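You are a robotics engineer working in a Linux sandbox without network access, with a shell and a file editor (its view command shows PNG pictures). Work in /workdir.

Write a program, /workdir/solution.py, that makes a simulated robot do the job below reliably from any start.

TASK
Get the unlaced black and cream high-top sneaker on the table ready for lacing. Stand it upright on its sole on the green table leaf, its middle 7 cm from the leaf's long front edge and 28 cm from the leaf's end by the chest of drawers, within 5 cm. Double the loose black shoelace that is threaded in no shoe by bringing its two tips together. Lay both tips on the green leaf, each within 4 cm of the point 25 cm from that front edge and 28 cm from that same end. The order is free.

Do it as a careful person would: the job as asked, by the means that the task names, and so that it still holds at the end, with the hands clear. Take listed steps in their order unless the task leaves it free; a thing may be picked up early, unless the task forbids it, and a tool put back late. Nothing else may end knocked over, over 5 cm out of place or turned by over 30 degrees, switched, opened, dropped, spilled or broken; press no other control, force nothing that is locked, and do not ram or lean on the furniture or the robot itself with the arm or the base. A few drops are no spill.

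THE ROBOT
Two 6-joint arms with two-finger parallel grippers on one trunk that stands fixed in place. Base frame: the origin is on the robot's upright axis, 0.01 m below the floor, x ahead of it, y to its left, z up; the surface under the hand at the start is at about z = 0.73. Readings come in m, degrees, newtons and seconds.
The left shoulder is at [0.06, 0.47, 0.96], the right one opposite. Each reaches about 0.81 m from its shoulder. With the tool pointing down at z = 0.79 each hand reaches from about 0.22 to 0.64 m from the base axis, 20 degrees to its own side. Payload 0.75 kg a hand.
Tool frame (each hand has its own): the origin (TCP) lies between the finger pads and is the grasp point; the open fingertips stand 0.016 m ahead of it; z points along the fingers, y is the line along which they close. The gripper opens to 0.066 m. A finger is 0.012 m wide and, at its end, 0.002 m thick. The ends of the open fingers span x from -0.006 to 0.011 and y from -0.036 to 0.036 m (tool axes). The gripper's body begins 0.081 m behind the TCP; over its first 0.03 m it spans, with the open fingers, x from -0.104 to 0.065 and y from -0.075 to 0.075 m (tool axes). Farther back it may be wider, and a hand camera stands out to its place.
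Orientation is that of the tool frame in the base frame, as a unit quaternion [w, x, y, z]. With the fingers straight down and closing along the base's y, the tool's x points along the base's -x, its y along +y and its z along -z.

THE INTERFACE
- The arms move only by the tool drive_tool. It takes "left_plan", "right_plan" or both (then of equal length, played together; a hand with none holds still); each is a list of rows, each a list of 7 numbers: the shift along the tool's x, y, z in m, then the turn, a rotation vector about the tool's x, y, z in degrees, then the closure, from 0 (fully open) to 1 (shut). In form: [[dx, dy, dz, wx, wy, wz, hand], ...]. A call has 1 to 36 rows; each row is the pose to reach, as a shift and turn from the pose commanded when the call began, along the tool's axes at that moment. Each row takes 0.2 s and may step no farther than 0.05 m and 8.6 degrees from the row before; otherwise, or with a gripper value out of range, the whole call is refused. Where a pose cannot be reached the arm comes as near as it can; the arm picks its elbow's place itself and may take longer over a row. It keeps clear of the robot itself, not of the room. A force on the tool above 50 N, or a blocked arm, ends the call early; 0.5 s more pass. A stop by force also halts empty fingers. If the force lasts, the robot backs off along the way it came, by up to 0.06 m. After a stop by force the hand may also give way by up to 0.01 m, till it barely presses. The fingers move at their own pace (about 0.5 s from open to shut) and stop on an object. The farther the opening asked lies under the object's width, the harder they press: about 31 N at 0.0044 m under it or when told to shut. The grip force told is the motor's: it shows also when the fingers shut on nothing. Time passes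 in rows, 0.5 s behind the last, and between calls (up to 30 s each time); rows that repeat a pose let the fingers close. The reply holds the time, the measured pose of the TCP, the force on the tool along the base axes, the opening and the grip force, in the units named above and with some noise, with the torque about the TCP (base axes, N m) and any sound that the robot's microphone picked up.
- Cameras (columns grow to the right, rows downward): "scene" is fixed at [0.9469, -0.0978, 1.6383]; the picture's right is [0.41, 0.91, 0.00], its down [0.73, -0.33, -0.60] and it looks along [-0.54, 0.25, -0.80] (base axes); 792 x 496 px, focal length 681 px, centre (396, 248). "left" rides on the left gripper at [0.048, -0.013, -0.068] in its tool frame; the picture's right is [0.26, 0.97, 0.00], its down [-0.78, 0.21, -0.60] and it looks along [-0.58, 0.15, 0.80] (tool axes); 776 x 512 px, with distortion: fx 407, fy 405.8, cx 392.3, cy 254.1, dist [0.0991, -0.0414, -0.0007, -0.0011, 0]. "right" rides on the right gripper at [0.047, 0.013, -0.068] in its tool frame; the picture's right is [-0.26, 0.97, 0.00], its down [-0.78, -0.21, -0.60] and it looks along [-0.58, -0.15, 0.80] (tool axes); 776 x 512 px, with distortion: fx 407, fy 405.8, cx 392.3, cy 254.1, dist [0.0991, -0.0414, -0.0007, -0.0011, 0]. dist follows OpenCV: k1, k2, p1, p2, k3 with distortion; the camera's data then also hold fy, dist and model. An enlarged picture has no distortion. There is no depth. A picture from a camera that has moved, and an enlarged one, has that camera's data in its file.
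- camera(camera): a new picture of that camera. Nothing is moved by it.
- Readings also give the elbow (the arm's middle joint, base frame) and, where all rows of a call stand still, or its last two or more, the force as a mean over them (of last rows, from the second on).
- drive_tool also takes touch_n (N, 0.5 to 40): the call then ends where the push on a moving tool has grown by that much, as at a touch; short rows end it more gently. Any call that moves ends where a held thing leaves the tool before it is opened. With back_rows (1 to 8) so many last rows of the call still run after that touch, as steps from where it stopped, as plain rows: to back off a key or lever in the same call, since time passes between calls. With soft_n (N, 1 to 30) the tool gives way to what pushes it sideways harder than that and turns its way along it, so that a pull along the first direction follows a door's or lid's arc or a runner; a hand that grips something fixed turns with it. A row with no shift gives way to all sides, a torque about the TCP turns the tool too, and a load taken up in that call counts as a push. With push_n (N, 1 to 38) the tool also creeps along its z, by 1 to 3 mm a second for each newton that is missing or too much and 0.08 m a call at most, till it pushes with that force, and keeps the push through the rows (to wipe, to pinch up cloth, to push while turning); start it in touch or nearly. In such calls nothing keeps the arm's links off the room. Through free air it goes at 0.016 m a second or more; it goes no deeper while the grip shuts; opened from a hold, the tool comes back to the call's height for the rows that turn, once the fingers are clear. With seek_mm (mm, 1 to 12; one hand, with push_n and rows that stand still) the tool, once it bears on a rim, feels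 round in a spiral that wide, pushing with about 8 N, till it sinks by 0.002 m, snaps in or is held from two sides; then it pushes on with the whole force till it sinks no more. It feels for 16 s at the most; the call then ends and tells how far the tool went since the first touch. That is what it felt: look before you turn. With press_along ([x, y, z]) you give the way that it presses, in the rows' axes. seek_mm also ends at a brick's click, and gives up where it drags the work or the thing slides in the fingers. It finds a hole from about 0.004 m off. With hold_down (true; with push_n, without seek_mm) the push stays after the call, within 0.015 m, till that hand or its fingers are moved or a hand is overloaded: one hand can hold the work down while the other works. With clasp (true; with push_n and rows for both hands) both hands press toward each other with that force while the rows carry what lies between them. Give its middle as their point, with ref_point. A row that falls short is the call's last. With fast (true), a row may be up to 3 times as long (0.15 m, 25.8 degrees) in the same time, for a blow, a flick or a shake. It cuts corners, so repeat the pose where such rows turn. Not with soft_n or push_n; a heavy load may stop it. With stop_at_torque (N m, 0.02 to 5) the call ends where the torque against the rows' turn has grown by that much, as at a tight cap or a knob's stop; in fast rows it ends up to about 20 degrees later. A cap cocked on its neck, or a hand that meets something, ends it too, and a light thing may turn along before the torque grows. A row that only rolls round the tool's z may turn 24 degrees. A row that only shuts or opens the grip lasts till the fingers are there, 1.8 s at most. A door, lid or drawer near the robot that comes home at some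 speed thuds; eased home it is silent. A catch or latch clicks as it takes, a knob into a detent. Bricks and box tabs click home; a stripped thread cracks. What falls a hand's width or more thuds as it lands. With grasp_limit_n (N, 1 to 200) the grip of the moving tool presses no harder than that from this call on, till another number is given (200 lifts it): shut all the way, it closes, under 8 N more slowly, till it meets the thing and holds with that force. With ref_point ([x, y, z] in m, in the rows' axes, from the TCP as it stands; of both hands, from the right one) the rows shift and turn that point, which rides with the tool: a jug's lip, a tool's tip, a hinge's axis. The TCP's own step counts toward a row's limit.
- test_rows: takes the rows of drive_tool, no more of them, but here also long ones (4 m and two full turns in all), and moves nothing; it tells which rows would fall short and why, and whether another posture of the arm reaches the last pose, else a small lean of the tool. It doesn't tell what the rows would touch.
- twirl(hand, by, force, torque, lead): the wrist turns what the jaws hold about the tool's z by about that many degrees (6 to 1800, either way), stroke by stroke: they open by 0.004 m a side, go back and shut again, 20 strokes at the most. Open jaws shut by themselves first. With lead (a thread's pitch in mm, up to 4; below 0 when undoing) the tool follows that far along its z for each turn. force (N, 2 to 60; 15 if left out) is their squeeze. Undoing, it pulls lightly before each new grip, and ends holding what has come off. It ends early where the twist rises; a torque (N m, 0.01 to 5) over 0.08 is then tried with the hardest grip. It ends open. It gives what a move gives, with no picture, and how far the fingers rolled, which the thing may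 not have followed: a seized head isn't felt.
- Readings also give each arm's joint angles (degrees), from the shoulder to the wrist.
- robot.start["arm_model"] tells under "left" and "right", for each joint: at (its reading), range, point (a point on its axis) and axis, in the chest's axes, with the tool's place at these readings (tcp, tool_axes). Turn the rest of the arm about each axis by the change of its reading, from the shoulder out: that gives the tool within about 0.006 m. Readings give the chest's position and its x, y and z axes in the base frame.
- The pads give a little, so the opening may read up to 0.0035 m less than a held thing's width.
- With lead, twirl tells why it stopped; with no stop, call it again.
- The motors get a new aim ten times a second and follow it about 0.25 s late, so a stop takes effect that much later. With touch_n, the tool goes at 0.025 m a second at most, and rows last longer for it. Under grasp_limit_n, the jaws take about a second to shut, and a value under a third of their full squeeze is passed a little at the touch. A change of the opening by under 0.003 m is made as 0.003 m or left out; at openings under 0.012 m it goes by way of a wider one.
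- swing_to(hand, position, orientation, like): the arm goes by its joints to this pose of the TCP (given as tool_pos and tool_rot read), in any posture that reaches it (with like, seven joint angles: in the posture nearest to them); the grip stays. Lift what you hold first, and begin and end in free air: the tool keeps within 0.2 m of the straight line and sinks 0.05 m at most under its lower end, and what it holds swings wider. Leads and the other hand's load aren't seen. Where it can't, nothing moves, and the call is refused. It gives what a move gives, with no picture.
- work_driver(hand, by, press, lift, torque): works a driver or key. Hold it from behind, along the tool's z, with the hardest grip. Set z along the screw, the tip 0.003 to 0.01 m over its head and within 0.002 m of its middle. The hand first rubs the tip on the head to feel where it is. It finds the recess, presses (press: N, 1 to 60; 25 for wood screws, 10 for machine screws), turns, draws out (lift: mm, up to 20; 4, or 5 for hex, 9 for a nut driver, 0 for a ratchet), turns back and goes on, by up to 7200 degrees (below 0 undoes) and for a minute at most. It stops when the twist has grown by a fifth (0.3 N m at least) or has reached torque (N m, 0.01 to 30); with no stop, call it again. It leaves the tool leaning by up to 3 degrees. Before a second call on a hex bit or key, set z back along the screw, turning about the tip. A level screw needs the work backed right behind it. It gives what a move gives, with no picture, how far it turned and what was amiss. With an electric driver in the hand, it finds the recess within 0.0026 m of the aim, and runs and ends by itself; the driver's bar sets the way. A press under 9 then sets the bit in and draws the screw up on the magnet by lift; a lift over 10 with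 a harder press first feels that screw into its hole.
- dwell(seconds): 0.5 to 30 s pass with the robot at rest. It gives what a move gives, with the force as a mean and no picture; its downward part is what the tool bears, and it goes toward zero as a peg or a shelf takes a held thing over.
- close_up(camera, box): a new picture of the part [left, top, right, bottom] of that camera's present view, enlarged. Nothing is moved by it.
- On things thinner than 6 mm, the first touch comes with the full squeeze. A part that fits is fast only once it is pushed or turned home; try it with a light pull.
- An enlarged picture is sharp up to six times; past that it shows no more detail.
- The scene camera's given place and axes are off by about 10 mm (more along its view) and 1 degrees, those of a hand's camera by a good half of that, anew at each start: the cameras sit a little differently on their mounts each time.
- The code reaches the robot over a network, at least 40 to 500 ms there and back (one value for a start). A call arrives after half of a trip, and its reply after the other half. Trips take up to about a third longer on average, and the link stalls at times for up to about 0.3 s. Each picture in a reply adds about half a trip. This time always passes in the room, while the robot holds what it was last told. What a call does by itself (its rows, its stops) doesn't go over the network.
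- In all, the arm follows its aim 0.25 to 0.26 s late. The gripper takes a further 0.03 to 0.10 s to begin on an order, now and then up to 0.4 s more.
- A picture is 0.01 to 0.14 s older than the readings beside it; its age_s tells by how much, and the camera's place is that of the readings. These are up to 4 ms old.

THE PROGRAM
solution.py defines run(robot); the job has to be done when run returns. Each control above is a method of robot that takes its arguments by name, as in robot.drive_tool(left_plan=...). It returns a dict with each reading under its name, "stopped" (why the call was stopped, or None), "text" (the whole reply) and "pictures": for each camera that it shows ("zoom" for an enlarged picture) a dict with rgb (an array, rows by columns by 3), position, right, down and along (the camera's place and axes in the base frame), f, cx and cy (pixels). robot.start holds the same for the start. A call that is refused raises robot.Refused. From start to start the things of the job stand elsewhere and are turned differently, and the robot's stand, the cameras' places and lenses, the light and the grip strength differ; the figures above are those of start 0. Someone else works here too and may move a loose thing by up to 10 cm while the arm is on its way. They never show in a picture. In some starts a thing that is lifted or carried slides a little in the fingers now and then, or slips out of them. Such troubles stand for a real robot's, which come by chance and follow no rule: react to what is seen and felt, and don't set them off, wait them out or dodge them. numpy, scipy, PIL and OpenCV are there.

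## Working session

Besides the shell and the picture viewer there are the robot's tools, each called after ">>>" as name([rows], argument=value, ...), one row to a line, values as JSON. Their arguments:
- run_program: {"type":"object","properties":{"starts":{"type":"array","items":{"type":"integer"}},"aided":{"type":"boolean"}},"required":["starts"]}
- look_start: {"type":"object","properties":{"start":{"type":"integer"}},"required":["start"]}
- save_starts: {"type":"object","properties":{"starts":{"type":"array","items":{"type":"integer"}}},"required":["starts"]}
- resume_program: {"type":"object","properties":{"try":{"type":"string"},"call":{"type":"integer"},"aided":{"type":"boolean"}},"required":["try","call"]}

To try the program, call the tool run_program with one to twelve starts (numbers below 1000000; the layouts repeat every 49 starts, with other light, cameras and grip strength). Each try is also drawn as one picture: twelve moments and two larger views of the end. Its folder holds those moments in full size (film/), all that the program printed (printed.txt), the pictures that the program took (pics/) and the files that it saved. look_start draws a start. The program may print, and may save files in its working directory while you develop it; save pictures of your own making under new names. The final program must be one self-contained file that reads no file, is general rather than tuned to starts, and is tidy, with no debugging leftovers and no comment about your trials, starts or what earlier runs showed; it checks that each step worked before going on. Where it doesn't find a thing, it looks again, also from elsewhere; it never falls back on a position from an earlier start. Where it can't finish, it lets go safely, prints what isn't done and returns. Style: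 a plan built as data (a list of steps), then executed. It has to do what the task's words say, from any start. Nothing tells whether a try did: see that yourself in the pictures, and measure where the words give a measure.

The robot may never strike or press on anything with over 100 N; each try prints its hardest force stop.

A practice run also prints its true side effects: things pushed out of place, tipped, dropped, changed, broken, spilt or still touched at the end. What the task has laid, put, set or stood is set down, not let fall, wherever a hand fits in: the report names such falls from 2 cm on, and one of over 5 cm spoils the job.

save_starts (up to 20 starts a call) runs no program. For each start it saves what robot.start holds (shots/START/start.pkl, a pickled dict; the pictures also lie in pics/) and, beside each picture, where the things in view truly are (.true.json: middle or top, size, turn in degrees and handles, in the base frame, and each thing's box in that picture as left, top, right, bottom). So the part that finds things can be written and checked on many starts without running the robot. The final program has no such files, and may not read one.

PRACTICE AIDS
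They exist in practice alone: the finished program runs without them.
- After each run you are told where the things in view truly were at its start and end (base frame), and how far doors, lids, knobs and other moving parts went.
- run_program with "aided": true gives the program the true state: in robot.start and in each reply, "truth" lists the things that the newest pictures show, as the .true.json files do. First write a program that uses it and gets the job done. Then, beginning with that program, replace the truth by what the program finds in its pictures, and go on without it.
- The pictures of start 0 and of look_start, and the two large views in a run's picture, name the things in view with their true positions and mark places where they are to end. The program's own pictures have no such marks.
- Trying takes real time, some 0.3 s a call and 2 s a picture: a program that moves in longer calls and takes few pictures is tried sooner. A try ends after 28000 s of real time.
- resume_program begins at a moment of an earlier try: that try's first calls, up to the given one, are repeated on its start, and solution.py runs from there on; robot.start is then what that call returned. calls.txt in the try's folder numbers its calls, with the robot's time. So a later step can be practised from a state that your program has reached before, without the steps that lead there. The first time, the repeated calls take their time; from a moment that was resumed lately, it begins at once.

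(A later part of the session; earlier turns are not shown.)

```bash
cd /workdir/dev; sed -n 520,1050p sol.py
```

```text
    towards = apply(inv(poses), place_of(view.pose)[None]) - skin.points
    facing = np.maximum((towards * skin.areas).sum(-1), 0) / norm(towards, axis=-1) ** 3
    pixels = view.pixels(apply(poses, skin.points))
    agreement = np.empty(facing.shape, np.float32)
    for image, part in zip(images, (~skin.cream, skin.cream)):
        agreement[..., part] = sample(image, pixels[..., part, :], np.nan)
    return np.nansum(facing * agreement, -1), (facing * ~skin.cream * np.isfinite(agreement)).sum(-1)


def shoe_images(view, sigma):
    """How well each pixel agrees with the sneaker's black and with its cream. The darkest are black whatever their tint."""
    black = np.maximum(view.black * np.clip(1.5 - view.yellow / 0.15, 0, 1), np.clip(2 - 5 * view.light, 0, 1))
    not_cream = np.clip(black + np.clip(view.green, 0, 1), 0, 1)
    return [view.known(blur(image, sigma)) for image in (np.minimum(3 * black - 1, 1), -not_cream)]


def find_shoe(views, xs, ys, yaws, lie=np.eye(4), expected=None):
    """The sneaker's pose among these places, how well it fits (1 at best), and the solid angle seen of its black.
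    What the views leave open is settled by the expected pose."""
    def pose(place):
        return planar(*np.maximum(place, [0.03, 0, -np.inf]).T) @ lie

    def total(images, poses, skins):
        return np.sum([shoe_match(view, pair, poses, skin) for view, pair, skin in zip(views, images, skins)], 0)

    def merit(images, poses, skins):
        score = total(images, poses, skins)[0]
        if expected is None:
            return score
        off = apart(poses, expected) ** 2 + apart(poses @ COLLAR, expected @ COLLAR) ** 2
        return score * (1 - 0.3 * off / (off + 0.03 ** 2))

    places = vec(*grid(xs, ys, yaws))
    rough, sharp = [[shoe_images(view, sigma / view.pose[2, 3]) for view in views] for sigma in (2.2, 0.8)]
    scores = np.concatenate([merit(rough, pose(part), [COARSE_SKIN] * len(views))
                             for part in np.array_split(places, 1 + len(places) // 2000)])
    fits = []
    for _ in range(3):
        fit = places[scores.argmax()]
        scores[(norm(places[:, :2] - fit[:2], axis=1) < 0.03) & (abs(wrap(places[:, 2] - fit[2])) < 0.6)] = -np.inf
        for step in (0.008, 0.003):
            skins = [unhidden(view, pose(fit)) for view in views]
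            fit = polish(lambda p: -merit(sharp, pose(p), skins), fit, step * np.array([1, 1, 10]))
        fits.append((merit(sharp, pose(fit), skins), *total(sharp, pose(fit), skins), fit))
    _, score, seen, fit = max(fits, key=lambda entry: entry[0])
    return pose(fit), score / max(seen, 1e-3), seen


# ---------------------------------------------------------------- the lace

CELL = 0.001
STRIDE = 0.006
AREA = np.array([[0.009, -0.04], [0.56, 0.84]])
AREA_POINTS = vec(*np.meshgrid(*[np.arange(*span, CELL) for span in AREA.T], indexing="ij"), 0.0015)
Tip = namedtuple("Tip", "pose score course")


def cells(points):
    return ((points[..., :2] - AREA[0]) / CELL)[..., ::-1]


def from_above(view, image):
    """An image laid out on the table's cells."""
    sigma = max(0.3, 0.4 * view.lens.focal[0] * CELL / view.pose[2, 3])
    return sample(blur(image, sigma), view.pixels(AREA_POINTS))


def without_seam(view, ink):
    """Along the seam behind the leaf, only the ink that is darker than the seam itself."""
    darkness = cv2.morphologyEx(np.log(from_above(view, view.light) + 0.1), cv2.MORPH_BLACKHAT, np.ones((13, 13), np.uint8))
    band = abs(AREA_POINTS[..., 0] - 0.3045) < 0.005
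    seam = np.minimum(median_filter((darkness * (band & np.isfinite(ink))).max(0), 201), 0.6)
    return np.where(band, np.minimum(ink, np.maximum(darkness - 1.15 * seam, 0) / 0.3), ink)


def ink_map(view, shoe):
    """How black each spot of the table is; nan where the view does not show it."""
    shown = view.free.astype(np.float32)
    if shoe is not None:
        points = FINE_SKIN.points
        for part in (points[:, 0] < -0.02, abs(points[:, 0] - 0.01) < 0.05, points[:, 0] > 0.04):
            outline = view.pixels(apply(shoe, points[part] * [1.06, 1.2, 1.05])).clip(-5000, 5000)
            cv2.fillConvexPoly(shown, cv2.convexHull(outline.astype(np.int32)), 0)
    near = norm(AREA_POINTS - place_of(view.pose), axis=-1) < 1.8 * view.pose[2, 3]
    ink = np.where(near & (sample(shown, view.pixels(AREA_POINTS)) > 0.99), from_above(view, view.black), np.nan)
    ground = cv2.morphologyEx(blur(np.nan_to_num(ink), 1), cv2.MORPH_OPEN, np.ones((13, 13), np.uint8))
    ground = np.minimum(blur(ground, 2), 0.5)
    return without_seam(view, (ink - ground) / (1 - ground))


def arc(centre, radius, half_angle, count, middle=0.0):
    angles = middle + np.linspace(-half_angle, half_angle, count)
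    return vec(centre + radius * np.cos(angles), radius * np.sin(angles), 0)


# Around an aglet (x toward its free end): the aglet itself, the bare table beside its free half, and where the lace goes on.
CORE = vec(np.linspace(-0.009, 0.0095, 9), 0, 0)
HALO = np.vstack([arc(0.009, 0.0055, np.pi / 2, 9), arc(0.009, 0.009, 0.5, 5),
                  vec(*grid([-0.001, 0.002, 0.005], [-0.0055, 0.0055]), 0)])
TAIL = arc(-0.011, 0.012, 1.6, 15, np.pi)
ACROSS = vec(*grid(np.linspace(-0.005, 0.007, 7), np.linspace(-0.006, 0.006, 13)), 0)


def strands(ink):
    """The ink that belongs to long, narrow lines on the table."""
    dark = ((ink > 0.5) & (AREA_POINTS[..., 1] > 0)).astype(np.uint8)
    blobs = cv2.morphologyEx(dark, cv2.MORPH_OPEN, cv2.getStructuringElement(cv2.MORPH_ELLIPSE, (17, 17)))
    _, labels, stats, _ = cv2.connectedComponentsWithStats(dark & ~cv2.dilate(blobs, np.ones((25, 25), np.uint8)))
    long = (stats[:, cv2.CC_STAT_AREA] > 100) & (np.arange(len(stats)) > 0)
    return np.where(long[labels], ink, 0 * ink)


def aglet_score(ink, lace, poses):
    core, halo, tail = [sample(image, cells(apply(poses, part)), np.nan) for image, part in ((ink, CORE), (ink, HALO), (lace, TAIL))]
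    line = (core.mean(-1) + np.sort(core, -1)[..., :2].mean(-1)) / 2
    goes_on = np.nan_to_num(tail, nan=0.3).max(-1)
    return np.nan_to_num(np.minimum(line, goes_on) - halo.max(-1) - 0.2 * halo.mean(-1), nan=-1)


def follow(ink, aglet):
    """The lace's course from an aglet's free end on, stride by stride, as far as it shows as a narrow line."""
    course, heading = list(apply(aglet, vec(0.012 - STRIDE * np.arange(5), 0, 0))), yaw_of(aglet) + np.pi
    bends = rad(np.arange(-50, 51, 10))
    while len(course) < 50:
        steps = planar(*course[-1][:2], heading + bends)
        line, left, right = sample(ink, cells(apply(steps, vec(STRIDE, [0, 0.009, -0.009], 0))), np.nan).T
        scores = np.nan_to_num(line - 0.7 * np.fmin(left, right) - 0.1 * bends ** 2)
        if scores.max() < 0.25:
            break
        course.append(apply(steps[scores.argmax()], [STRIDE, 0, 0]))
        heading += bends[scores.argmax()]
    return np.array(course)


def peaks(score, poses, least):
    """The poses on the table, polished, at which a score has its highest peaks."""
    scores, found = score(poses), []
    while len(scores) and scores.max() > least and len(found) < 10:
        seed = poses[scores.argmax()]
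        found.append(planar(*polish(lambda p: -score(planar(*p)), np.r_[seed[:2, 3], yaw_of(seed)], np.array([0.001, 0.001, 0.06]))))
        scores[apart(poses, seed) < 0.007] = 0
    return found


def find_tips(ink):
    """The lace's free ends: poses at the aglets' middles, with x toward the end. The clearest comes first."""
    score, smooth = partial(aglet_score, ink, strands(ink)), blur(ink, 1.2)
    spots = AREA_POINTS[(ink > 0.25) & (AREA_POINTS[..., 1] > -0.012)]
    ring = arc(0, 0.008, np.pi * 15 / 16, 16)
    around = sample(ink, cells(spots[:, None] + ring), 1.0)
    ends = around.mean(1) < 0.3
    spots, inward = spots[ends], np.clip(around[ends] - 0.2, 0, 1) @ ring
    yaws = bearing(-inward)[:, None] + rad([-16, -8, 0, 8, 16])
    poses = (planar(spots[:, :1], spots[:, 1:2], yaws) @ planar(-0.009, 0, 0)).reshape(-1, 4, 4)
    tips = []
    for fit in peaks(score, poses[poses[:, 1, 3] > -0.005], 0.12):
        width = np.nansum(sample(ink, cells(apply(fit, ACROSS)), np.nan)) / 7 * CELL
        tips.append(Tip(fit, float(score(fit) - 400 * max(width - 0.0038, 0)), follow(smooth, fit)))

    def part_of(tip, other):
        """The same aglet once more, or the ribbon where it narrows into that."""
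        again = tip.score < other.score and norm(tip.course[1:4, None] - other.course[:6], axis=-1).min(1).mean() < 0.004
        return again or norm(tip.course[0] - other.course[4]) < 0.008 and abs(wrap(yaw_of(tip.pose) - yaw_of(other.pose))) < 1

    def genuine(tip):
        """No part of the things behind the leaf or of another tip."""
        return tip.score > 0.12 and distance_to(LOW_THINGS, tip.course[:1]) > 0 and not any(part_of(tip, other) for other in tips)

    return sorted(filter(genuine, tips), key=lambda tip: -tip.score)


def along_bar(tone, poses, along, aside=0):
    return sample(tone, cells(apply(poses, vec(along, aside, 0))), np.nan).mean(-1)


def sheen(tone, poses, parts):
    """The tone of each part of a bar as wide as an aglet, and by how much they all are lighter than what lies beside them."""
    core, left, right = np.array([[along_bar(tone, poses, part, aside) for part in parts] for aside in (0, 0.0028, -0.0028)])
    return core, (core - np.maximum(left, right)).min(0)


def whole_glint(tone, poses):
    core, ridge = sheen(tone, poses, np.linspace(-0.009, 0.009, 12).reshape(3, 4))
    ends = np.minimum(core[0] - along_bar(tone, poses, [-0.016, -0.014]), core[2] - along_bar(tone, poses, [0.014, 0.016]))
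    return np.nan_to_num(0.7 * np.minimum(ridge, ends) + 0.15 * (ridge + ends))


def part_glint(tone, poses):
    """Of an aglet that a strand lies across only a stub shows, which has to be twice as plain."""
    core, ridge = sheen(tone, poses, np.linspace(-0.003, 0.003, 6).reshape(2, 3))
    around = np.median(sample(tone, cells(apply(poses, arc(0, 0.01, 3, 12))), np.nan), -1)
    return np.nan_to_num(np.minimum(ridge, core.mean(0) - around)) / 2


def find_glints(view, ink):
    """Aglets on the leaf, told from close by through their metal sheen, also where they touch the lace. Whole ones come first."""
    def inked(pose, points):
        return sample(smooth, cells(apply(pose, points))).mean()

    tone = from_above(view, np.log(view.light + 0.1) - 0.42 * view.green)
    smooth, spots = blur(np.nan_to_num(ink), 1.2), AREA_POINTS[(ink > 0.15) & (tone - blur(tone, 3) > 0.05)]
    tone[np.isnan(ink) | (abs(AREA_POINTS[..., 0] - 0.15) > 0.141) | (AREA_POINTS[..., 1] < 0.004)] = np.nan
    poses = planar(spots[:, :1], spots[:, 1:2], rad(np.arange(0, 180, 8))).reshape(-1, 4, 4)
    for score in (partial(whole_glint, tone), partial(part_glint, tone)):
        for fit in peaks(score, poses, 0.19):
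            fit = max(fit, fit @ planar(0, 0, np.pi), key=lambda pose: inked(pose, CORE / 2 - [0.018, 0, 0]))
            if inked(fit, CORE) > 0.35:
                yield Tip(fit, float(score(fit)), follow(smooth, fit))


def clear_tips(view, ink):
    """The tips that a close view shows beyond doubt."""
    tips = [tip for tip in find_tips(ink) if tip.score > 0.25]
    for glint in find_glints(view, ink):
        if all((abs(apply(inv(tip.pose), place_of(glint.pose))) > [0.024, 0.005, 1]).any() for tip in tips):
            tips.append(glint)
    return tips


def lace_near(ink, pose, along, aside, turned):
    """The pose of a piece of lace that lies within these bounds of a pose, or None."""
    poses = pose @ planar(*grid(np.linspace(-along, along, 9), np.arange(-aside, aside, 0.0019), np.linspace(-turned, turned, 9)))
    scores = np.nan_to_num(sample(ink, cells(apply(poses, CORE)), np.nan).mean(-1))
    return poses[scores.argmax()] if scores.max() > 0.5 else None


def piece_by(shoe, lace, laid):
    """A piece of the strand that comes nearest to the sneaker, clear of it, of the seam and of the tips already laid; or None."""
    spots = AREA_POINTS[lace > 0.5][::5]
    spots = spots[(abs(spots[:, 0] - 0.27) < 0.17) & (spots[:, 1] > 0.03) & (abs(spots[:, 0] - 0.3) > 0.012)]
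    for tip in laid:
        spots = spots[norm(spots[:, None] - tip.course[:15], axis=-1).min(1) > 0.022]
    if not len(spots):
        return None
    gaps = distance_to(SHOE_BOXES, apply(inv(shoe), spots)[:, None])
    clear = sorted(spots[gaps > 0.04], key=lambda spot: norm(spot - spots[gaps.argmin()]))
    pieces = (lace_near(lace, planar(x, y, 0), 0.002, 0.004, rad(80)) for x, y, _ in clear)
    return next((piece for piece in pieces if piece is not None), None)


def find_drape(views, shoe):
    """Where lace that hangs across the cream side of the sole comes down on the table, or None."""
    x, z = np.meshgrid(np.arange(-0.06, 0.115, CELL), np.arange(0.008, 0.026, CELL))
    width, _, middle, _ = shoe_section(x)
    for side in (-1, 1):
        votes = np.zeros(x.shape[1])
        for view in (view for view in views if side * apply(inv(shoe), place_of(view.pose))[1] > 0.06):
            light = sample(view.known(view.light), view.pixels(apply(shoe, vec(x, middle + side * width, z))), np.nan)
            sole = cv2.morphologyEx(np.nan_to_num(light), cv2.MORPH_CLOSE, np.ones((1, 21), np.uint8))
            votes += cv2.dilate(((sole > 1.4) & (light < 0.45 * sole)).astype(np.uint8), np.ones((1, 25), np.uint8)).min(0)
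        if votes.max() >= 2:
            return shoe @ planar(np.average(x[0], weights=votes), side * 0.08, side * np.pi / 2)
    return None


def moved_to(tip, spot):
    """A tip as it comes to rest when drawn to a spot: the end keeps its bend, and the lace behind it lines up with the pull."""
    def behind(way):
        last = min(int(way / STRIDE), len(tip.course) - 1)
        return tip.course[last] + (way - last * STRIDE) * unit(tip.course[last] - tip.course[last - 4])

    here, there = place_of(tip.pose), np.r_[spot, 0]
    by = bearing(there - behind(max(0.07, norm(there - here)))) - bearing(here - behind(0.07))
    pose = planar(*spot, yaw_of(tip.pose) + by)
    return Tip(pose, tip.score, apply(pose @ inv(tip.pose), tip.course[:13]))


def off_goal(tip):
    """How far an aglet lies from the goal: its middle or its outer half, whichever is farther."""
    return norm(tip.course[1:3, :2] - TIP_GOAL, axis=1).max()


def goal_for(tip, laid):
    """How a tip is to lie: just to its own side of the goal, or close beside the other tip without touching its lace."""
    if not laid:
        return moved_to(tip, TIP_GOAL + [0, 0.009 * np.sign(tip.pose[1, 3] - TIP_GOAL[1])])

    def cost(goal):
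        gap = norm(goal.course[:, None] - laid[0].course, axis=-1).min()
        return (off_goal(goal) / 0.017) ** 4 + (apart(goal.pose, laid[0].pose) / 0.017) ** 4 + (max(0.014 - gap, 0) / 0.004) ** 2

    return min((moved_to(tip, TIP_GOAL + shift) for shift in vec(*grid(*[np.linspace(-0.02, 0.02, 11)] * 2))), key=cost)


# ---------------------------------------------------------------- planning

# The robot's own platform (base frame), and the room left to the things behind and beside the leaf.
PLATFORM = ((-0.4, -0.65, 0.76), (0.175, 0.65, 0.835))
LOW_THINGS = [((0.5, -0.1, 0), (1, 1.3, 0.04)), ((0.34, 0.57, 0), (1, 1.3, 0.07))]
TALL_THINGS = [((0.62, -0.1, 0), (1, 1.3, 0.25)), ((0.25, 0.86, 0), (1, 1.3, 0.17)), ((0.35, -1, 0), (1, -0.15, 0.3))]
BODY = np.vstack([vec(*grid([-0.04, 0, 0.04], np.linspace(-0.075, 0.075, 5), [-0.081, -0.125])),
                  vec(*grid([-0.104, -0.07, 0.065], [-0.04, 0, 0.04], [-0.081, -0.125])),
                  vec(*grid([0.065], [-0.03, 0.03], [-0.06])), vec(*grid([-0.04, 0.04], [-0.04, 0.04], [-0.17, -0.22]))])
SOLE = np.vstack([vec(SHOE_X, side * SHOE_WIDTH, 0) for side in (-1, 1)])
PAD = np.array([0.003, 0, FINGERTIP])
CAMERA_PLACE, CAMERA_AXIS = np.array([0.047, 0, -0.068]), np.array([-0.59, 0, 0.8])
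SHOE_OPENING, TIP_OPENING = 0.05, 0.03
SHOE_LIFT, TIP_LIFT = 0.026, 0.018
TOE_DROOP = rad(12)  # in a pinch of the collar's side
SHOE_WEIGHT = 5  # N
SHOULDER_STRENGTH = 10.7  # N m
SHARES = np.linspace(0, 1, 13)
Carry = namedtuple("Carry", "cost hand path swing", defaults=[0])


def distance_to(boxes, points):
    """From the nearest of the points to the nearest of the boxes; below zero inside one."""
    gaps = [np.maximum(np.array(low) - points, points - np.array(high)) for low, high in boxes]
    return np.min([norm(np.maximum(gap, 0), axis=-1) + np.minimum(gap.max(-1), 0) for gap in gaps], (0, -1))


def finger_points(opening, count=3):
    back, x, side = grid(np.linspace(0, 0.06, count), [-1, 1], [-1, 1])
    return vec(PAD[0] + x * (0.005 + 0.26 * back), side * (opening / 2 + 0.003 + 0.35 * back), FINGERTIP - back)


def clearance(tools, leaf, shoe, opening):
    """The least room between the hand and its surroundings. The fingers may touch the table and graze the sneaker."""
    body, fingers = apply(tools, BODY), apply(tools, finger_points(opening))
    whole = np.concatenate([body, fingers], -2)
    rooms = [body[..., 2].min(-1), distance_to(LOW_THINGS, body), distance_to(TALL_THINGS, whole),
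             distance_to([PLATFORM], apply(leaf, whole))]
    if shoe is not None:
        to_body, to_fingers = [distance_to(SHOE_BOXES, apply(inv(shoe), part)) for part in (body, fingers)]
        rooms += [0.002 + 0.65 * to_body, 0.008 + to_fingers]
    return np.min(rooms, 0)


def crowding(room):
    return np.where(room < 0.004, np.inf, (np.clip(0.03 - room, 0, 1) / 0.015) ** 2)


def effort(hand, leaf, paths):
    """The worst strain along paths (their first axis) of tool poses; infinite where the wrist would have to spin round."""
    angles = joints(hand, leaf @ paths)
    spins = (abs(np.diff(angles, axis=0)) > 1.5).any((0, -1))
    return np.where(spins, np.inf, 4 * strain(angles).max(0))


def overload(hand, leaf, tools, shoes, strength):
    """The cost of asking a shoulder to raise more than its strength: the arm itself and the sneaker in its hand."""
    load = sum(weight * norm((place_of(leaf @ poses) - SHOULDER[hand])[..., :2], axis=-1)
               for weight, poses in ((11.5, backed(tools, HAND)), (3.5, tools), (SHOE_WEIGHT, shoes)))
    return (np.maximum(load - strength, 0) / 0.25) ** 2


def within_reach(hand, reading):
    """The pose, drawn toward the shoulder if the arm would have to stretch out for it."""
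    wrist = to_wrist(hand, reading)
    return shifted(reading, -unit(wrist) * max(norm(wrist) - 0.585, 0))


def rim_room(points):
    """From the nearest of the points (sneaker's frame) to the collar's wall."""
    plain = (points[..., :2] - COLLAR[:2, 3]) / RIM
    beside = (norm(plain, axis=-1) - 1) / norm(unit(plain) / RIM, axis=-1)
    return np.hypot(beside, np.maximum(points[..., 2] - 0.136, 0)).min(-1) - 0.008


def collar_grips():
    """Tool poses that pinch the wall of the collar, in the sneaker's frame, and how awkward each is.
    They go less deep at the heel, where the inner finger would get wedged. From a pinch of the side the toe hangs down."""
    around, tilt, lean, flip, shy = grid(rad(np.arange(-105, 106, 15)), rad(np.arange(-54, 55, 6)), rad([-16, -8, 0, 8, 16]),
                                         [0, np.pi], [0, 1])
    depth = (0.015 + 0.011 * np.sin(around) ** 2) * (1 - 0.35 * shy)
    rim = apply(COLLAR, vec(-RIM[0] * np.cos(around), RIM[1] * np.sin(around), 0.139 + 0.009 * np.sin(around) ** 2))
    outward = np.arctan2(np.sin(around) / RIM[1], -np.cos(around) / RIM[0])
    rotation = about_z(outward) @ about_y(-rad(5) - lean) @ turn(vec(tilt, 0, 0)) @ pointing(flip - np.pi / 2)
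    grips = shifted(frame(rotation, rim), depth[:, None] * rotation[..., 2] - PAD[0] * rotation[..., 0])
    tight = np.clip(0.008 - rim_room(apply(grips, finger_points(SHOE_OPENING, 13))), 0, 1)
    return grips, ((tilt / rad(20)) ** 2 + (lean / rad(7)) ** 2 + 4.5 * np.sin(around) ** 2 + 2 * np.sin(2 * around) ** 2
                   + 3 * shy + (tight / 0.004) ** 2 + crowding(distance_to(SHOE_BOXES, apply(grips, BODY))))


def shoe_places(leaf, lace):
    """Places for the sneaker along the front edge, one for either way round, clear of the platform and the lace."""
    for heading in (-np.pi / 2, np.pi / 2):
        dx, dy, skew = grid(np.arange(-0.012, 0.037, 0.004), np.arange(-0.02, 0.021, 0.01), rad([-8, -4, 0, 4, 8]))
        poses = planar(SHOE_GOAL[0] + dx, SHOE_GOAL[1] + dy, heading + skew)
        room = apply(leaf @ poses, SOLE)[..., 0].min(-1) - PLATFORM[1][0]
        trodden = sample(lace, cells(apply(poses, FINE_SKIN.points[::3] * [1.03, 1.15, 0]))).mean(-1)
        cost = ((dx - 0.003) ** 2 + dy ** 2) / 0.02 ** 2 + (skew / rad(10)) ** 2 + (np.clip(0.018 - room, 0, 1) / 0.006) ** 2
        cost += 30 * np.sqrt(trodden)
        yield poses[cost.argmin()], cost.min()


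def straight_ways(leaf, shoe, lace):
    """Ways for the sneaker to its goal, or else to a place part way, and their costs."""
    halfway = [(planar(0.22, 0.28, yaw_of(shoe) + by), 40) for by in rad([-60, 0, 60]) if shoe[0, 3] > 0.26 or by]
    for (goal, cost), way_round, pivot, (begin, end) in product(
            [*shoe_places(leaf, lace), *halfway], (-1, 0, 1), (-0.1, 0, 0.08), ((0, 1), (0.2, 0.8), (0.4, 0.9), (0, 0.6))):
        by = wrap(yaw_of(goal) - yaw_of(shoe)) + 2 * np.pi * way_round
        if abs(by) < rad(215):
            centres = place_of(blend(shoe @ planar(pivot, 0, 0), goal @ planar(pivot, 0, 0), SHARES))
            yaws = yaw_of(shoe) + by * np.interp(SHARES, [begin, end], [0, 1])
            path = planar(centres[:, 0], centres[:, 1], yaws) @ planar(-pivot, 0, 0)
            yield path, cost + (by / rad(110)) ** 2 + 0.2 * (1 - end + begin), 0


def swings(leaf, shoe, hand, other, strength):
    """Ways round one shoulder, which it need not raise for, that bring a far sneaker nearer to the other; their costs and angles."""
    for by in rad(np.arange(8, 41, 4)) * np.sign(SHOULDER[other][1]):
        path = swung(shoe, apply(inv(leaf), SHOULDER[hand]), by * SHARES)
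        cost = overload(other, leaf, path[-1] @ COLLAR, path[-1], strength) + (max(0.13 - path[-1, 0, 3], 0) / 0.01) ** 2
        yield path, 5 + cost + (by / rad(25)) ** 2, by


def squeeze(leaf, path):
    """The cost of the sneaker's coming near the things behind the leaf or the platform on its way."""
    soles = apply(path, SOLE) + [0, 0, 0.02]
    behind, before = distance_to(LOW_THINGS, soles), apply(leaf, soles)[..., 0].min(-1) - PLATFORM[1][0]
    lack = max(min(behind[0], 0.02) - behind.min(), min(before[[0, -1]].min(), 0.03) - before.min(), -before[-1], 0)
    return (lack / 0.005) ** 2 if lack < 0.015 else np.inf


def plan_shoe(leaf, shoe, lace, strength, tried):
    """The best pinch of the collar together with the tool's way from there to where the sneaker is set down.
    Pinches like those already tried are avoided."""
    grips, awkward = collar_grips()
    toe_up = frame(about_y(-TOE_DROOP * abs(grips[:, 1, 1])) @ grips[:, :3, :3], place_of(grips))
    straight, options = list(straight_ways(leaf, shoe, lace)), []
    for hand, other in (HANDS, HANDS[::-1]):
        pinches = shoe @ grips
        askance = np.arccos(-pinches[:, 2, :3] @ CAMERA_AXIS)
        approach = awkward + (askance / rad(52)) ** 4 + effort(hand, leaf, np.array([pinches, backed(pinches, 0.055)]))
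        approach += 3 * sum(alike(pinches, pinch) for pinch in tried)
        chosen = [i for i in np.argsort(approach)[:200] if np.isfinite(approach[i])]
        for path, cost, swing in straight + list(swings(leaf, shoe, hand, other, strength)) if chosen else []:
            cost += squeeze(leaf, path)
            if np.isfinite(cost):
                tools = np.array([pinches[chosen], *path[:, None] @ (grips if swing else toe_up)[chosen], path[-1] @ grips[chosen]])
                costs = cost + approach[chosen]
                if not swing:
                    costs += effort(hand, leaf, np.concatenate([raised(tools, SHOE_LIFT), tools[-1:]]))
                    costs += overload(hand, leaf, tools, tools @ inv(grips[chosen]), strength).max(0)
                options += [Carry(costs[i], hand, tools[:, i], swing) for i in np.argsort(costs)[:4]]
    options = [option._replace(cost=option.cost + crowding(clearance(option.path, leaf, None, SHOE_OPENING).min()))
               for option in sorted(options, key=lambda option: option.cost)[:100]]
    return cheapest(options, "the sneaker is out of reach")


def plan_righting(leaf, shoe):
    """The way of shut fingers that sink before the collar of the toppled sneaker, hook under its upper rim,
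    and roll it over the edge of its sole until it is past its balance."""
    side, shares = np.sign(shoe[2, 1]), np.r_[0, SHARES]
    edge = planar(0, -side * 0.046, 0)
    shoes = shoe @ edge @ frame(turn(vec(-side * rad(62) * shares, 0, 0)), [0, 0, 0]) @ inv(edge)
    rims = place_of(shoes @ COLLAR @ planar(0, side * 0.027, 0, 0.15))
    rims[0] += 0.015 * shoe[:3, 2]
    yaw, tilt, aside, upturn = grid(rad(np.arange(0, 360, 30)), rad([10, 20, 30, 40, 50]), rad([-20, 0, 20]), rad([-30, 0, 20, 40]))
    towards, tilts = bearing(-shoe[:3, 2]) + aside, tilt - np.outer(shares, upturn)
    rotations = pointing(towards + yaw, tilts, towards)
    flanks = pointing(0, tilts + np.pi / 2, towards)[..., 2]
    paths = frame(rotations, rims[:, None] + 0.018 * rotations[..., 2] - 0.011 * flanks)
    costs = ((tilt - rad(50)) / rad(15)) ** 2 + (aside / rad(15)) ** 2 + (tilts[-1] / rad(25)) ** 2
    costs += crowding(clearance(paths, leaf, None, 0).min(0))
    options = []
    for hand in HANDS:
        total = costs + effort(hand, leaf, np.concatenate([backed(paths[:1], 0.06), paths]))
        options.append(Carry(total.min(), hand, paths[:, total.argmin()]))
    return cheapest(options, "the toppled sneaker is out of reach")


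def cheapest(options, complaint):
    options = [option for option in options if np.isfinite(option.cost)]
    if not options:
        raise OutOfReach(complaint)
    return min(options, key=lambda option: option.cost)


def on_pad(rotation, point):
    """The tool with the middle of its fingertips on a point of the table."""
    return frame(rotation, point - rotation @ PAD + vec(0, 0, 0.005 * abs(rotation[..., 2, 0])))


def lookout(tool, way):
    """The tool drawn back so that its camera has a good view of where the fingertips were."""
    return tool @ planar(0.35 * way, 0, 0, -way)


def plan_look(leaf, shoe, hand, tool, way):
    """A pose drawn back from the tool's by about a way, clear of everything, with a steep view of where the fingertips were."""
    righted, roll, back = grid([0, 0.3, 0.6, 0.9], rad(np.arange(-150, 151, 15)), way + np.array([0, 0.03, 0.06, 0.1]))
    turned = frame(turn(np.outer(righted, np.cross(tool[:3, 2], [0, 0, -1]))) @ tool[:3, :3] @ about_z(roll), place_of(tool))
    poses = lookout(turned, back)
    askance = np.arccos(unit(apply(poses, [CAMERA_PLACE])[:, 0] - place_of(tool))[:, 2])
    costs = (angle_between(tool, poses) / rad(45)) ** 2 + (askance / rad(36)) ** 4 + ((back - way) / 0.04) ** 2
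    costs += np.minimum(effort(hand, leaf, poses[None]), 20) + crowding(clearance(poses, leaf, shoe, OPEN) - 0.01)
    return poses[costs.argmin()] if np.isfinite(costs.min()) else raised(tool, way)


def alike(tools, other):
    return (apart(tools, other) < 0.025) & (angle_between(other, tools) < rad(30))


def plan_tip(leaf, shoe, tip, goal, earlier=None):
    """The best pinch of an aglet together with the tool's way to its goal, or to where the other hand can take over.
    A pinch like that of the earlier plan is preferred."""
    options = []
    for hand, flip in product(HANDS, (0, np.pi)):
        def cost_of(tools, opening):
            return (effort(hand, leaf, np.array([tools, raised(tools, 0.03)]))
                    + crowding(clearance(tools, leaf, shoe, opening)))

        swivel, tilt, lean = grid(rad(np.arange(-45, 46, 15)), rad(np.arange(-40, 41, 8)), rad([-14, -7, 0, 7, 14]))
        picks = on_pad(about_z(yaw_of(tip) + swivel) @ turn(vec(lean, 0, 0)) @ about_y(tilt) @ pointing(flip),
                       apply(tip, [-0.002, 0, 0]))
        first = cost_of(picks, TIP_OPENING) + (swivel / rad(20)) ** 2 + (tilt / rad(22)) ** 2 + (lean / rad(7)) ** 2
        if earlier:
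            first += 5 * ~(alike(picks, earlier.path[0]) & (hand == earlier.hand))
        if not np.isfinite(first.min()):
            continue
        outward = place_of(goal) - apply(inv(leaf), SHOULDER[hand])
        skew, tilt, aside, short = grid(rad(np.arange(-90, 91, 15)), rad(np.arange(0, 43, 6)), rad([-25, 0, 25]),
                                        [0, 0.08] if apart(tip, goal) > 0.12 else [0])
        points = apply(goal, [-0.002, 0, 0]) - vec(0, short * np.sign(outward[1]), 0)
        lays = on_pad(pointing(yaw_of(goal) + skew + flip, tilt, bearing(outward) + aside), points)
        last = cost_of(lays, 0.012) + (tilt / rad(30)) ** 2 + (skew / rad(20)) ** 2 + 7 * (short > 0)
        i, j, bow = grid(np.argsort(first)[:4], np.argsort(last)[:30], [0, 0.03, 0.07])
        paths = shifted(blend(picks[i], lays[j], SHARES), vec(np.outer(np.sin(np.pi * SHARES), bow), 0, 0))
        carried = raised(paths, TIP_LIFT)
        costs = first[i] + last[j] + 15 * bow + effort(hand, leaf, carried) + crowding(clearance(carried, leaf, shoe, 0).min(0))
        options.append(Carry(costs.min(), hand, paths[:, costs.argmin()]))
    return cheapest(options, "the lace is out of reach")


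def plan_stripping(leaf, shoe, spot):
    """A pinch of the lace beside the sneaker, with the tool's way past the toe and back until it is well over the table."""
    way = 0.28 - apply(inv(shoe), place_of(spot))[0]
    out = plan_tip(leaf, shoe, spot, shifted(spot, way * shoe[:3, 0]))
    inward = unit(np.r_[(SHOE_GOAL + TIP_GOAL) / 2, 0] - place_of(spot))
```

```bash
cd /workdir/dev; sed -n 1050,1330p sol.py
```

```text
    inward = unit(np.r_[(SHOE_GOAL + TIP_GOAL) / 2, 0] - place_of(spot))
    back = np.concatenate([out.path[-3::-2], shifted(out.path[0], np.outer([0.02, 0.04, 0.06, 0.08], inward))])
    costs = effort(out.hand, leaf, back[None]) + crowding(clearance(back, leaf, shoe, 0.012))
    costs += 0.5 * np.arange(len(back)) + (np.maximum(0.18 - back[:, 1, 3], 0) / 0.025) ** 2
    return out._replace(path=np.concatenate([out.path, back[:costs.argmin() + 1]]))


# ---------------------------------------------------------------- moving

Pace = namedtuple("Pace", "shift turn joint")
BRISK, GENTLE, SLOW = Pace(0.035, rad(7), rad(7)), Pace(0.014, rad(5), rad(2.5)), Pace(0.007, rad(3), rad(1.5))
SHOULDER_SPRING = 155  # N m a radian


class Arm:
    """One arm. Every move is reckoned from the pose that was last read, which takes out the sag as it goes."""

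    def __init__(self, robot, hand):
        self.robot, self.hand = robot, hand
        self.closure, self.grip_height, self.grip_width, self.lead = 0.0, None, None, np.zeros(6)
        self.note(robot.start)
        self.first_picture = robot.start["pictures"][hand]
        self.mount = self.given_mount = inv(self.reading) @ camera_pose(self.first_picture)

    def note(self, reply):
        w, x, y, z = reply[self.hand + "_tool_rot"]
        self.reading = frame(Rotation.from_quat([x, y, z, w]).as_matrix(), reply[self.hand + "_tool_pos"])
        self.opening, self.force = reply[self.hand + "_opening"], np.array(reply[self.hand + "_force"])

    def azimuth(self):
        return bearing(to_wrist(self.hand, self.reading))

    def push(self):
        """The force against the fingertips."""
        return -self.force @ self.reading[:3, 2]

    def send(self, rows):
        try:
            reply = self.robot.drive_tool(**{self.hand + "_plan": [[*map(float, row), self.closure] for row in rows]})
        except self.robot.Refused as refusal:
            raise Setback(f"a move of the {self.hand} hand was refused: {refusal}") from refusal
        self.note(reply)
        if reply["stopped"]:
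            self.lead = np.zeros(6)
            raise Setback(f"the {self.hand} hand was stopped: {reply['stopped']}")

    def paced(self, targets, pace):
        """Poses through the targets, no farther apart than the pace allows."""
        poses = [targets[0]]
        for first, last in zip(targets, targets[1:]):
            swing = abs(joints(self.hand, last) - joints(self.hand, first))[:3].max()
            steps = max(apart(first, last) / pace.shift, angle_between(first, last) / pace.turn, swing / pace.joint)
            poses += list(blend(first, last, np.linspace(0, 1, int(steps) + 2)[1:]))
        return np.array(poses)

    def command(self, aims, pace):
        """Move the command through the poses, of which the first is where it stands."""
        poses = self.paced(aims, pace)
        for first in range(0, len(poses) - 1, 20):
            steps = inv(poses[first]) @ poses[first + 1:first + 21]
            self.send(np.c_[place_of(steps), np.degrees(rotvec_of(steps))])

    def drive(self, readings, pace=BRISK, rest=0):
        """Pass through the poses (base frame, as they are to read), and rest for some rows at the last.
        A joint that turns round first gets its play taken up."""
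        wanted = joints(self.hand, self.paced([self.reading, *readings], pace))
        aims = [wanted[0] + self.lead]
        for before, after in zip(wanted, wanted[1:]):
            lead = np.clip(self.lead + 4 * (after - before), -play(after), play(after))
            aims += [before + lead] * int(abs(lead - self.lead).max() > rad(0.6)) + [after + lead]
            self.lead = lead
        self.command(tool_at(self.hand, np.array(aims + aims[-1:] * rest)), Pace(0.045, rad(8), rad(9)))

    def flex(self, height, weight):
        """Bring the hand to a height by the elbow alone. The shoulder stays where it is and is set to bear the weight."""
        for _ in range(3):
            angles, wrist = joints(self.hand, self.reading), to_wrist(self.hand, self.reading)
            unborne = np.cross(wrist, self.force + [0, 0, weight]) @ about_z(angles[0])[:, 1]
            eased = angles + self.lead + [0, unborne / SHOULDER_SPRING, 0, 0, 0, 0]
            bend = (self.reading[2, 3] - height) / (FOREARM * np.sin(angles[1] + angles[2]))
            first, level, last = tool_at(self.hand, np.array([angles + self.lead, eased, eased + [0, 0, bend, 0, 0, 0]]))
            self.lead = eased - angles
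            self.command([first, shifted(level, to_wrist(self.hand, last) - to_wrist(self.hand, level))], SLOW._replace(joint=rad(1)))
            self.lead = np.clip(self.lead, -play(angles), play(angles))
            if abs(self.reading[2, 3] - height) < 0.004:
                break

    def grip(self, opening):
        self.closure, self.grip_height = float(np.clip(1 - opening / OPEN, 0, 1)), self.reading[2, 3]
        self.send(np.zeros((3, 6)))
        self.grip_width = self.opening

    def picture(self):
        """A picture, with the tool's reading at that moment."""
        picture = self.robot.camera(camera=self.hand)["pictures"][self.hand]
        return picture, camera_pose(picture) @ inv(self.given_mount)


def perch(hand, position, yaw, tilt, towards):
    """A pose in the base frame as given for the right hand, mirrored for the left."""
    side = 1 if hand == "right" else -1
    return frame(pointing(side * rad(yaw), rad(tilt), side * rad(towards)), np.array(position) * [1, side, 1])


# ---------------------------------------------------------------- the job

PARK = ((0.33, -0.36, 1.15), -135, 35, 25)
OUTLOOKS = [[((0.36, -0.13, 1.17), -115, 38, 45), ((0.42, -0.08, 1.17), -115, 52, 45)],
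            [((0.42, -0.26, 1.13), -150, 30, 25), ((0.3, -0.15, 1.15), 0, 0, 0)],
            [((0.46, -0.16, 1.05), -80, 35, 50), ((0.44, -0.3, 1.05), -170, 20, 20)]]


class Job:
    def __init__(self, robot):
        self.arms = {hand: Arm(robot, hand) for hand in HANDS}
        self.atlas = self.shoe = self.drape = self.released = None
        self.lace = np.zeros(AREA_POINTS.shape[:2], np.float32)
        self.leads, self.laid, self.pinches, self.checked = [], [], [], set()
        self.strength = SHOULDER_STRENGTH
        self.other_outlooks = cycle(OUTLOOKS[1:])

    # ---- moves

    def tool(self, arm):
        return self.atlas.true(arm.hand, arm.reading)

    def travel(self, arm, reading):
        """Through free air to a pose (base frame), no higher than it takes to stay clear of everything."""
        leaf = self.atlas.leaf if self.atlas else planar(0, 0, 0, 0.73)
        for height in (0, 0.08, 0.14, 0.2, 0.26) if self.shoe is not None else (0.28,):
            ends = np.array([within_reach(arm.hand, raised(pose, max(leaf[2, 3] + height - pose[2, 3], 0)))
                             for pose in (arm.reading, reading)])
            first, last = joints(arm.hand, ends)
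            way = tool_at(arm.hand, np.linspace(first, last, 2 + int(abs(last - first).max() / rad(12))))
            tools = inv(leaf) @ way
            room = np.minimum(clearance(tools, leaf, self.shoe, arm.opening), tools[:, 2, 3] - FINGERTIP)
            if room.min() > min(0.04, room[0] - 0.003, room[-1] - 0.003):
                break
        arm.drive([*way, reading], rest=2)

    def park(self, arm):
        if apart(arm.reading, perch(arm.hand, *PARK)) > 0.04:
            self.travel(arm, perch(arm.hand, *PARK))

    def take_turn(self, hand):
        """The arm that is to work, once the other is out of its way."""
        for other in HANDS:
            if other != hand:
                self.park(self.arms[other])
        return self.arms[hand]

    def hover(self, arm, tool):
        self.travel(arm, within_reach(arm.hand, self.atlas.reading(arm.hand, tool)))

    def reach(self, arm, tool, pace=GENTLE, slack=0.003, tries=3):
        """Straight to a pose, with corrections until the arm has got there."""
        reading = self.atlas.reading(arm.hand, tool)
        for _ in range(tries):
            arm.drive([reading], pace)
            if apart(arm.reading, reading) < slack:
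                break

    def touch_down(self, arm, tool):
        """Sink step by step to a pose and on from there, until something bears the hand so that it stays behind.
        The last step is then taken back."""
        aim, behind, free_force = self.atlas.reading(arm.hand, tool), 0, 12
        while aim[2, 3] - arm.reading[2, 3] < 0.025:
            before, step = arm.reading[2, 3], np.clip(0.6 * (arm.reading[2, 3] - aim[2, 3]), 0.005, 0.012)
            lower = raised(aim, before - step - aim[2, 3])
            arm.drive([lower], SLOW)
            sunk = before - arm.reading[2, 3]
            behind, free_force = (behind + step - sunk, free_force) if sunk < 0.6 * step else (0, arm.force[2])
            if arm.force[2] - free_force > 12 or behind > (0.007 if arm.reading[2, 3] - aim[2, 3] < 0.008 else 0.018):
                return arm.command([lower, arm.reading], SLOW)
        raise Setback("the table was not felt")

    def withdraw(self, arm, way, along):
        """Rise by a way, a share of it along the fingers and the rest straight up."""
        for _ in range(2):
            start = arm.reading
            arm.drive([within_reach(arm.hand, raised(backed(start, along * way), (1 - along) * way))], GENTLE)
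            way -= apart(start, arm.reading)
            if way < 0.02:
                break

    def release(self, arm):
        """Open and rise clear. A collar may cling to a finger, so there the hand opens once more before it has risen far."""
        in_collar = self.tool(arm)[2, 3] > 0.08
        for wider, way, along in ((0.03, 0.018, 1), (0.012, 0.072, 0.65)) if in_collar else ((0.01, 0.05, 0),):
            arm.grip(arm.opening + wider)
            self.withdraw(arm, way, along)
        arm.grip(OPEN)

    def advance(self, arm, tool):
        """Slide the fingers past the collar's rim to a pose, giving up if one of them lands on it."""
        self.reach(arm, backed(tool, 0.05), slack=0.005, tries=2)
        friction = max(arm.push(), 5)
        for way in (0.035, 0.021, 0.009, 0):
            for most in (0.025, 0.012):
                self.reach(arm, backed(tool, way), SLOW, tries=1)
                lag = apart(self.tool(arm), backed(tool, way))
                if lag < 0.0065:
                    break
                if lag > most or arm.push() > friction + 9:
                    raise Setback("a finger landed on the sneaker")

    def convey(self, arm, reading, pace, width):
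        """One stretch of the way with a thing of some width. If it slides, the hand goes back so as not to drag it over."""
        before = arm.reading
        arm.drive([reading], pace)
        if arm.opening < min(0.0005, arm.grip_width - 0.0007):
            raise Setback("it slipped out of the fingers")
        if abs(arm.opening - width) > 0.0037:
            arm.drive(blend(arm.reading, before, [0.7]), pace)
            raise Setback("it slid in the fingers")

    def carry(self, arm, path, lift):
        """Lift what is pinched a little and take it along the path.
        The lift comes from the shoulder alone, which so takes up the load before the way begins."""
        outward = unit(to_wrist(arm.hand, arm.reading))
        top = shifted(arm.reading, lift * (np.array([0, 0, 1]) - outward[2] * outward))
        for _ in range(3):
            if top[2, 3] - arm.reading[2, 3] > 0.2 * lift:
                arm.drive([top], SLOW)
        width = arm.opening
        for tool in raised(path[1:], lift):
            stretched = joints(arm.hand, arm.reading)[2] < rad(62)
            self.convey(arm, self.atlas.reading(arm.hand, tool), SLOW if stretched else GENTLE, width)

    def swing(self, arm, by):
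        """Lift the sneaker, take it round the shoulder and set it down, with the arm stretched out all the while."""
        arm.flex(arm.grip_height + SHOE_LIFT, SHOE_WEIGHT)
        width = arm.opening
        for azimuth in arm.azimuth() + by * SHARES[1:]:
            self.convey(arm, swung(arm.reading, SHOULDER[arm.hand], azimuth - arm.azimuth()), GENTLE, width)
        arm.flex(arm.grip_height - 0.003, 0)

    def let_go(self):
        """After a setback: set down whatever is held, open, and rise clear of it."""
        for arm in self.arms.values():
            with suppress(Setback):
                if arm.closure == 1 and arm.opening > 0.0007:
                    self.touch_down(arm, raised(self.tool(arm), arm.grip_height - arm.reading[2, 3]))
            with suppress(Setback):
                if arm.closure:
                    self.release(arm)

    # ---- looks

    def look(self, arm):
        picture, reading = arm.picture()
        view = View(picture, arm.mount, arm.opening)
        view.pose = self.atlas.learn_borders(Atlas.locator(arm.hand, reading), arm.mount, *border_rays(view))() @ arm.mount
        return view

    def outlooks(self, wider):
        """Each arm in turn at its places high over the table; a wider search looks from elsewhere as well."""
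        places = OUTLOOKS[0] + (next(self.other_outlooks) if wider else [])
        for hand in sorted(HANDS, key=lambda hand: -apart(self.arms[hand].reading, perch(hand, *PARK))):
            arm = self.take_turn(hand)
            for place in places:
                self.travel(arm, perch(hand, *place))
                yield arm

    def take_stock(self, views):
        """Find the sneaker, the lace and whatever may be a tip of it in views from high up.
        Of two clear tips the one nearer to the goal comes first, since the other's lace might cover it."""
        search = partial(find_shoe, views, np.arange(0.04, 0.56, 0.02), np.arange(0, 0.52, 0.02), rad(np.arange(0, 360, 15)))
        shoe, fit, seen = search()
        if fit < 0.65:
            shoe, fit, seen = max((shoe, fit, seen), *map(search, ON_ITS_SIDE), key=lambda found: found[1] * found[2])
        self.shoe = shoe if fit > (0.55 if upright(shoe) else 0.42) and seen > 0.05 else None
        self.drape = None if self.shoe is None or not upright(shoe) else find_drape(views, shoe)
        inks = [ink_map(view, self.shoe) for view in views]
        self.lace = (np.sum([strands(ink) > 0.5 for ink in inks], 0) > 0).astype(np.float32)
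        found = sorted((tip for ink in inks for tip in find_tips(ink)), key=lambda tip: -tip.score)
        leads = []
        while found:
            near = [tip for tip in found if apart(tip.pose, found[0].pose) < 0.04]
            found = [tip for tip in found if apart(tip.pose, near[0].pose) >= 0.04]
            leads.append(near[0]._replace(score=sum(tip.score * min(len(tip.course) / 12, 1) for tip in near)))
```

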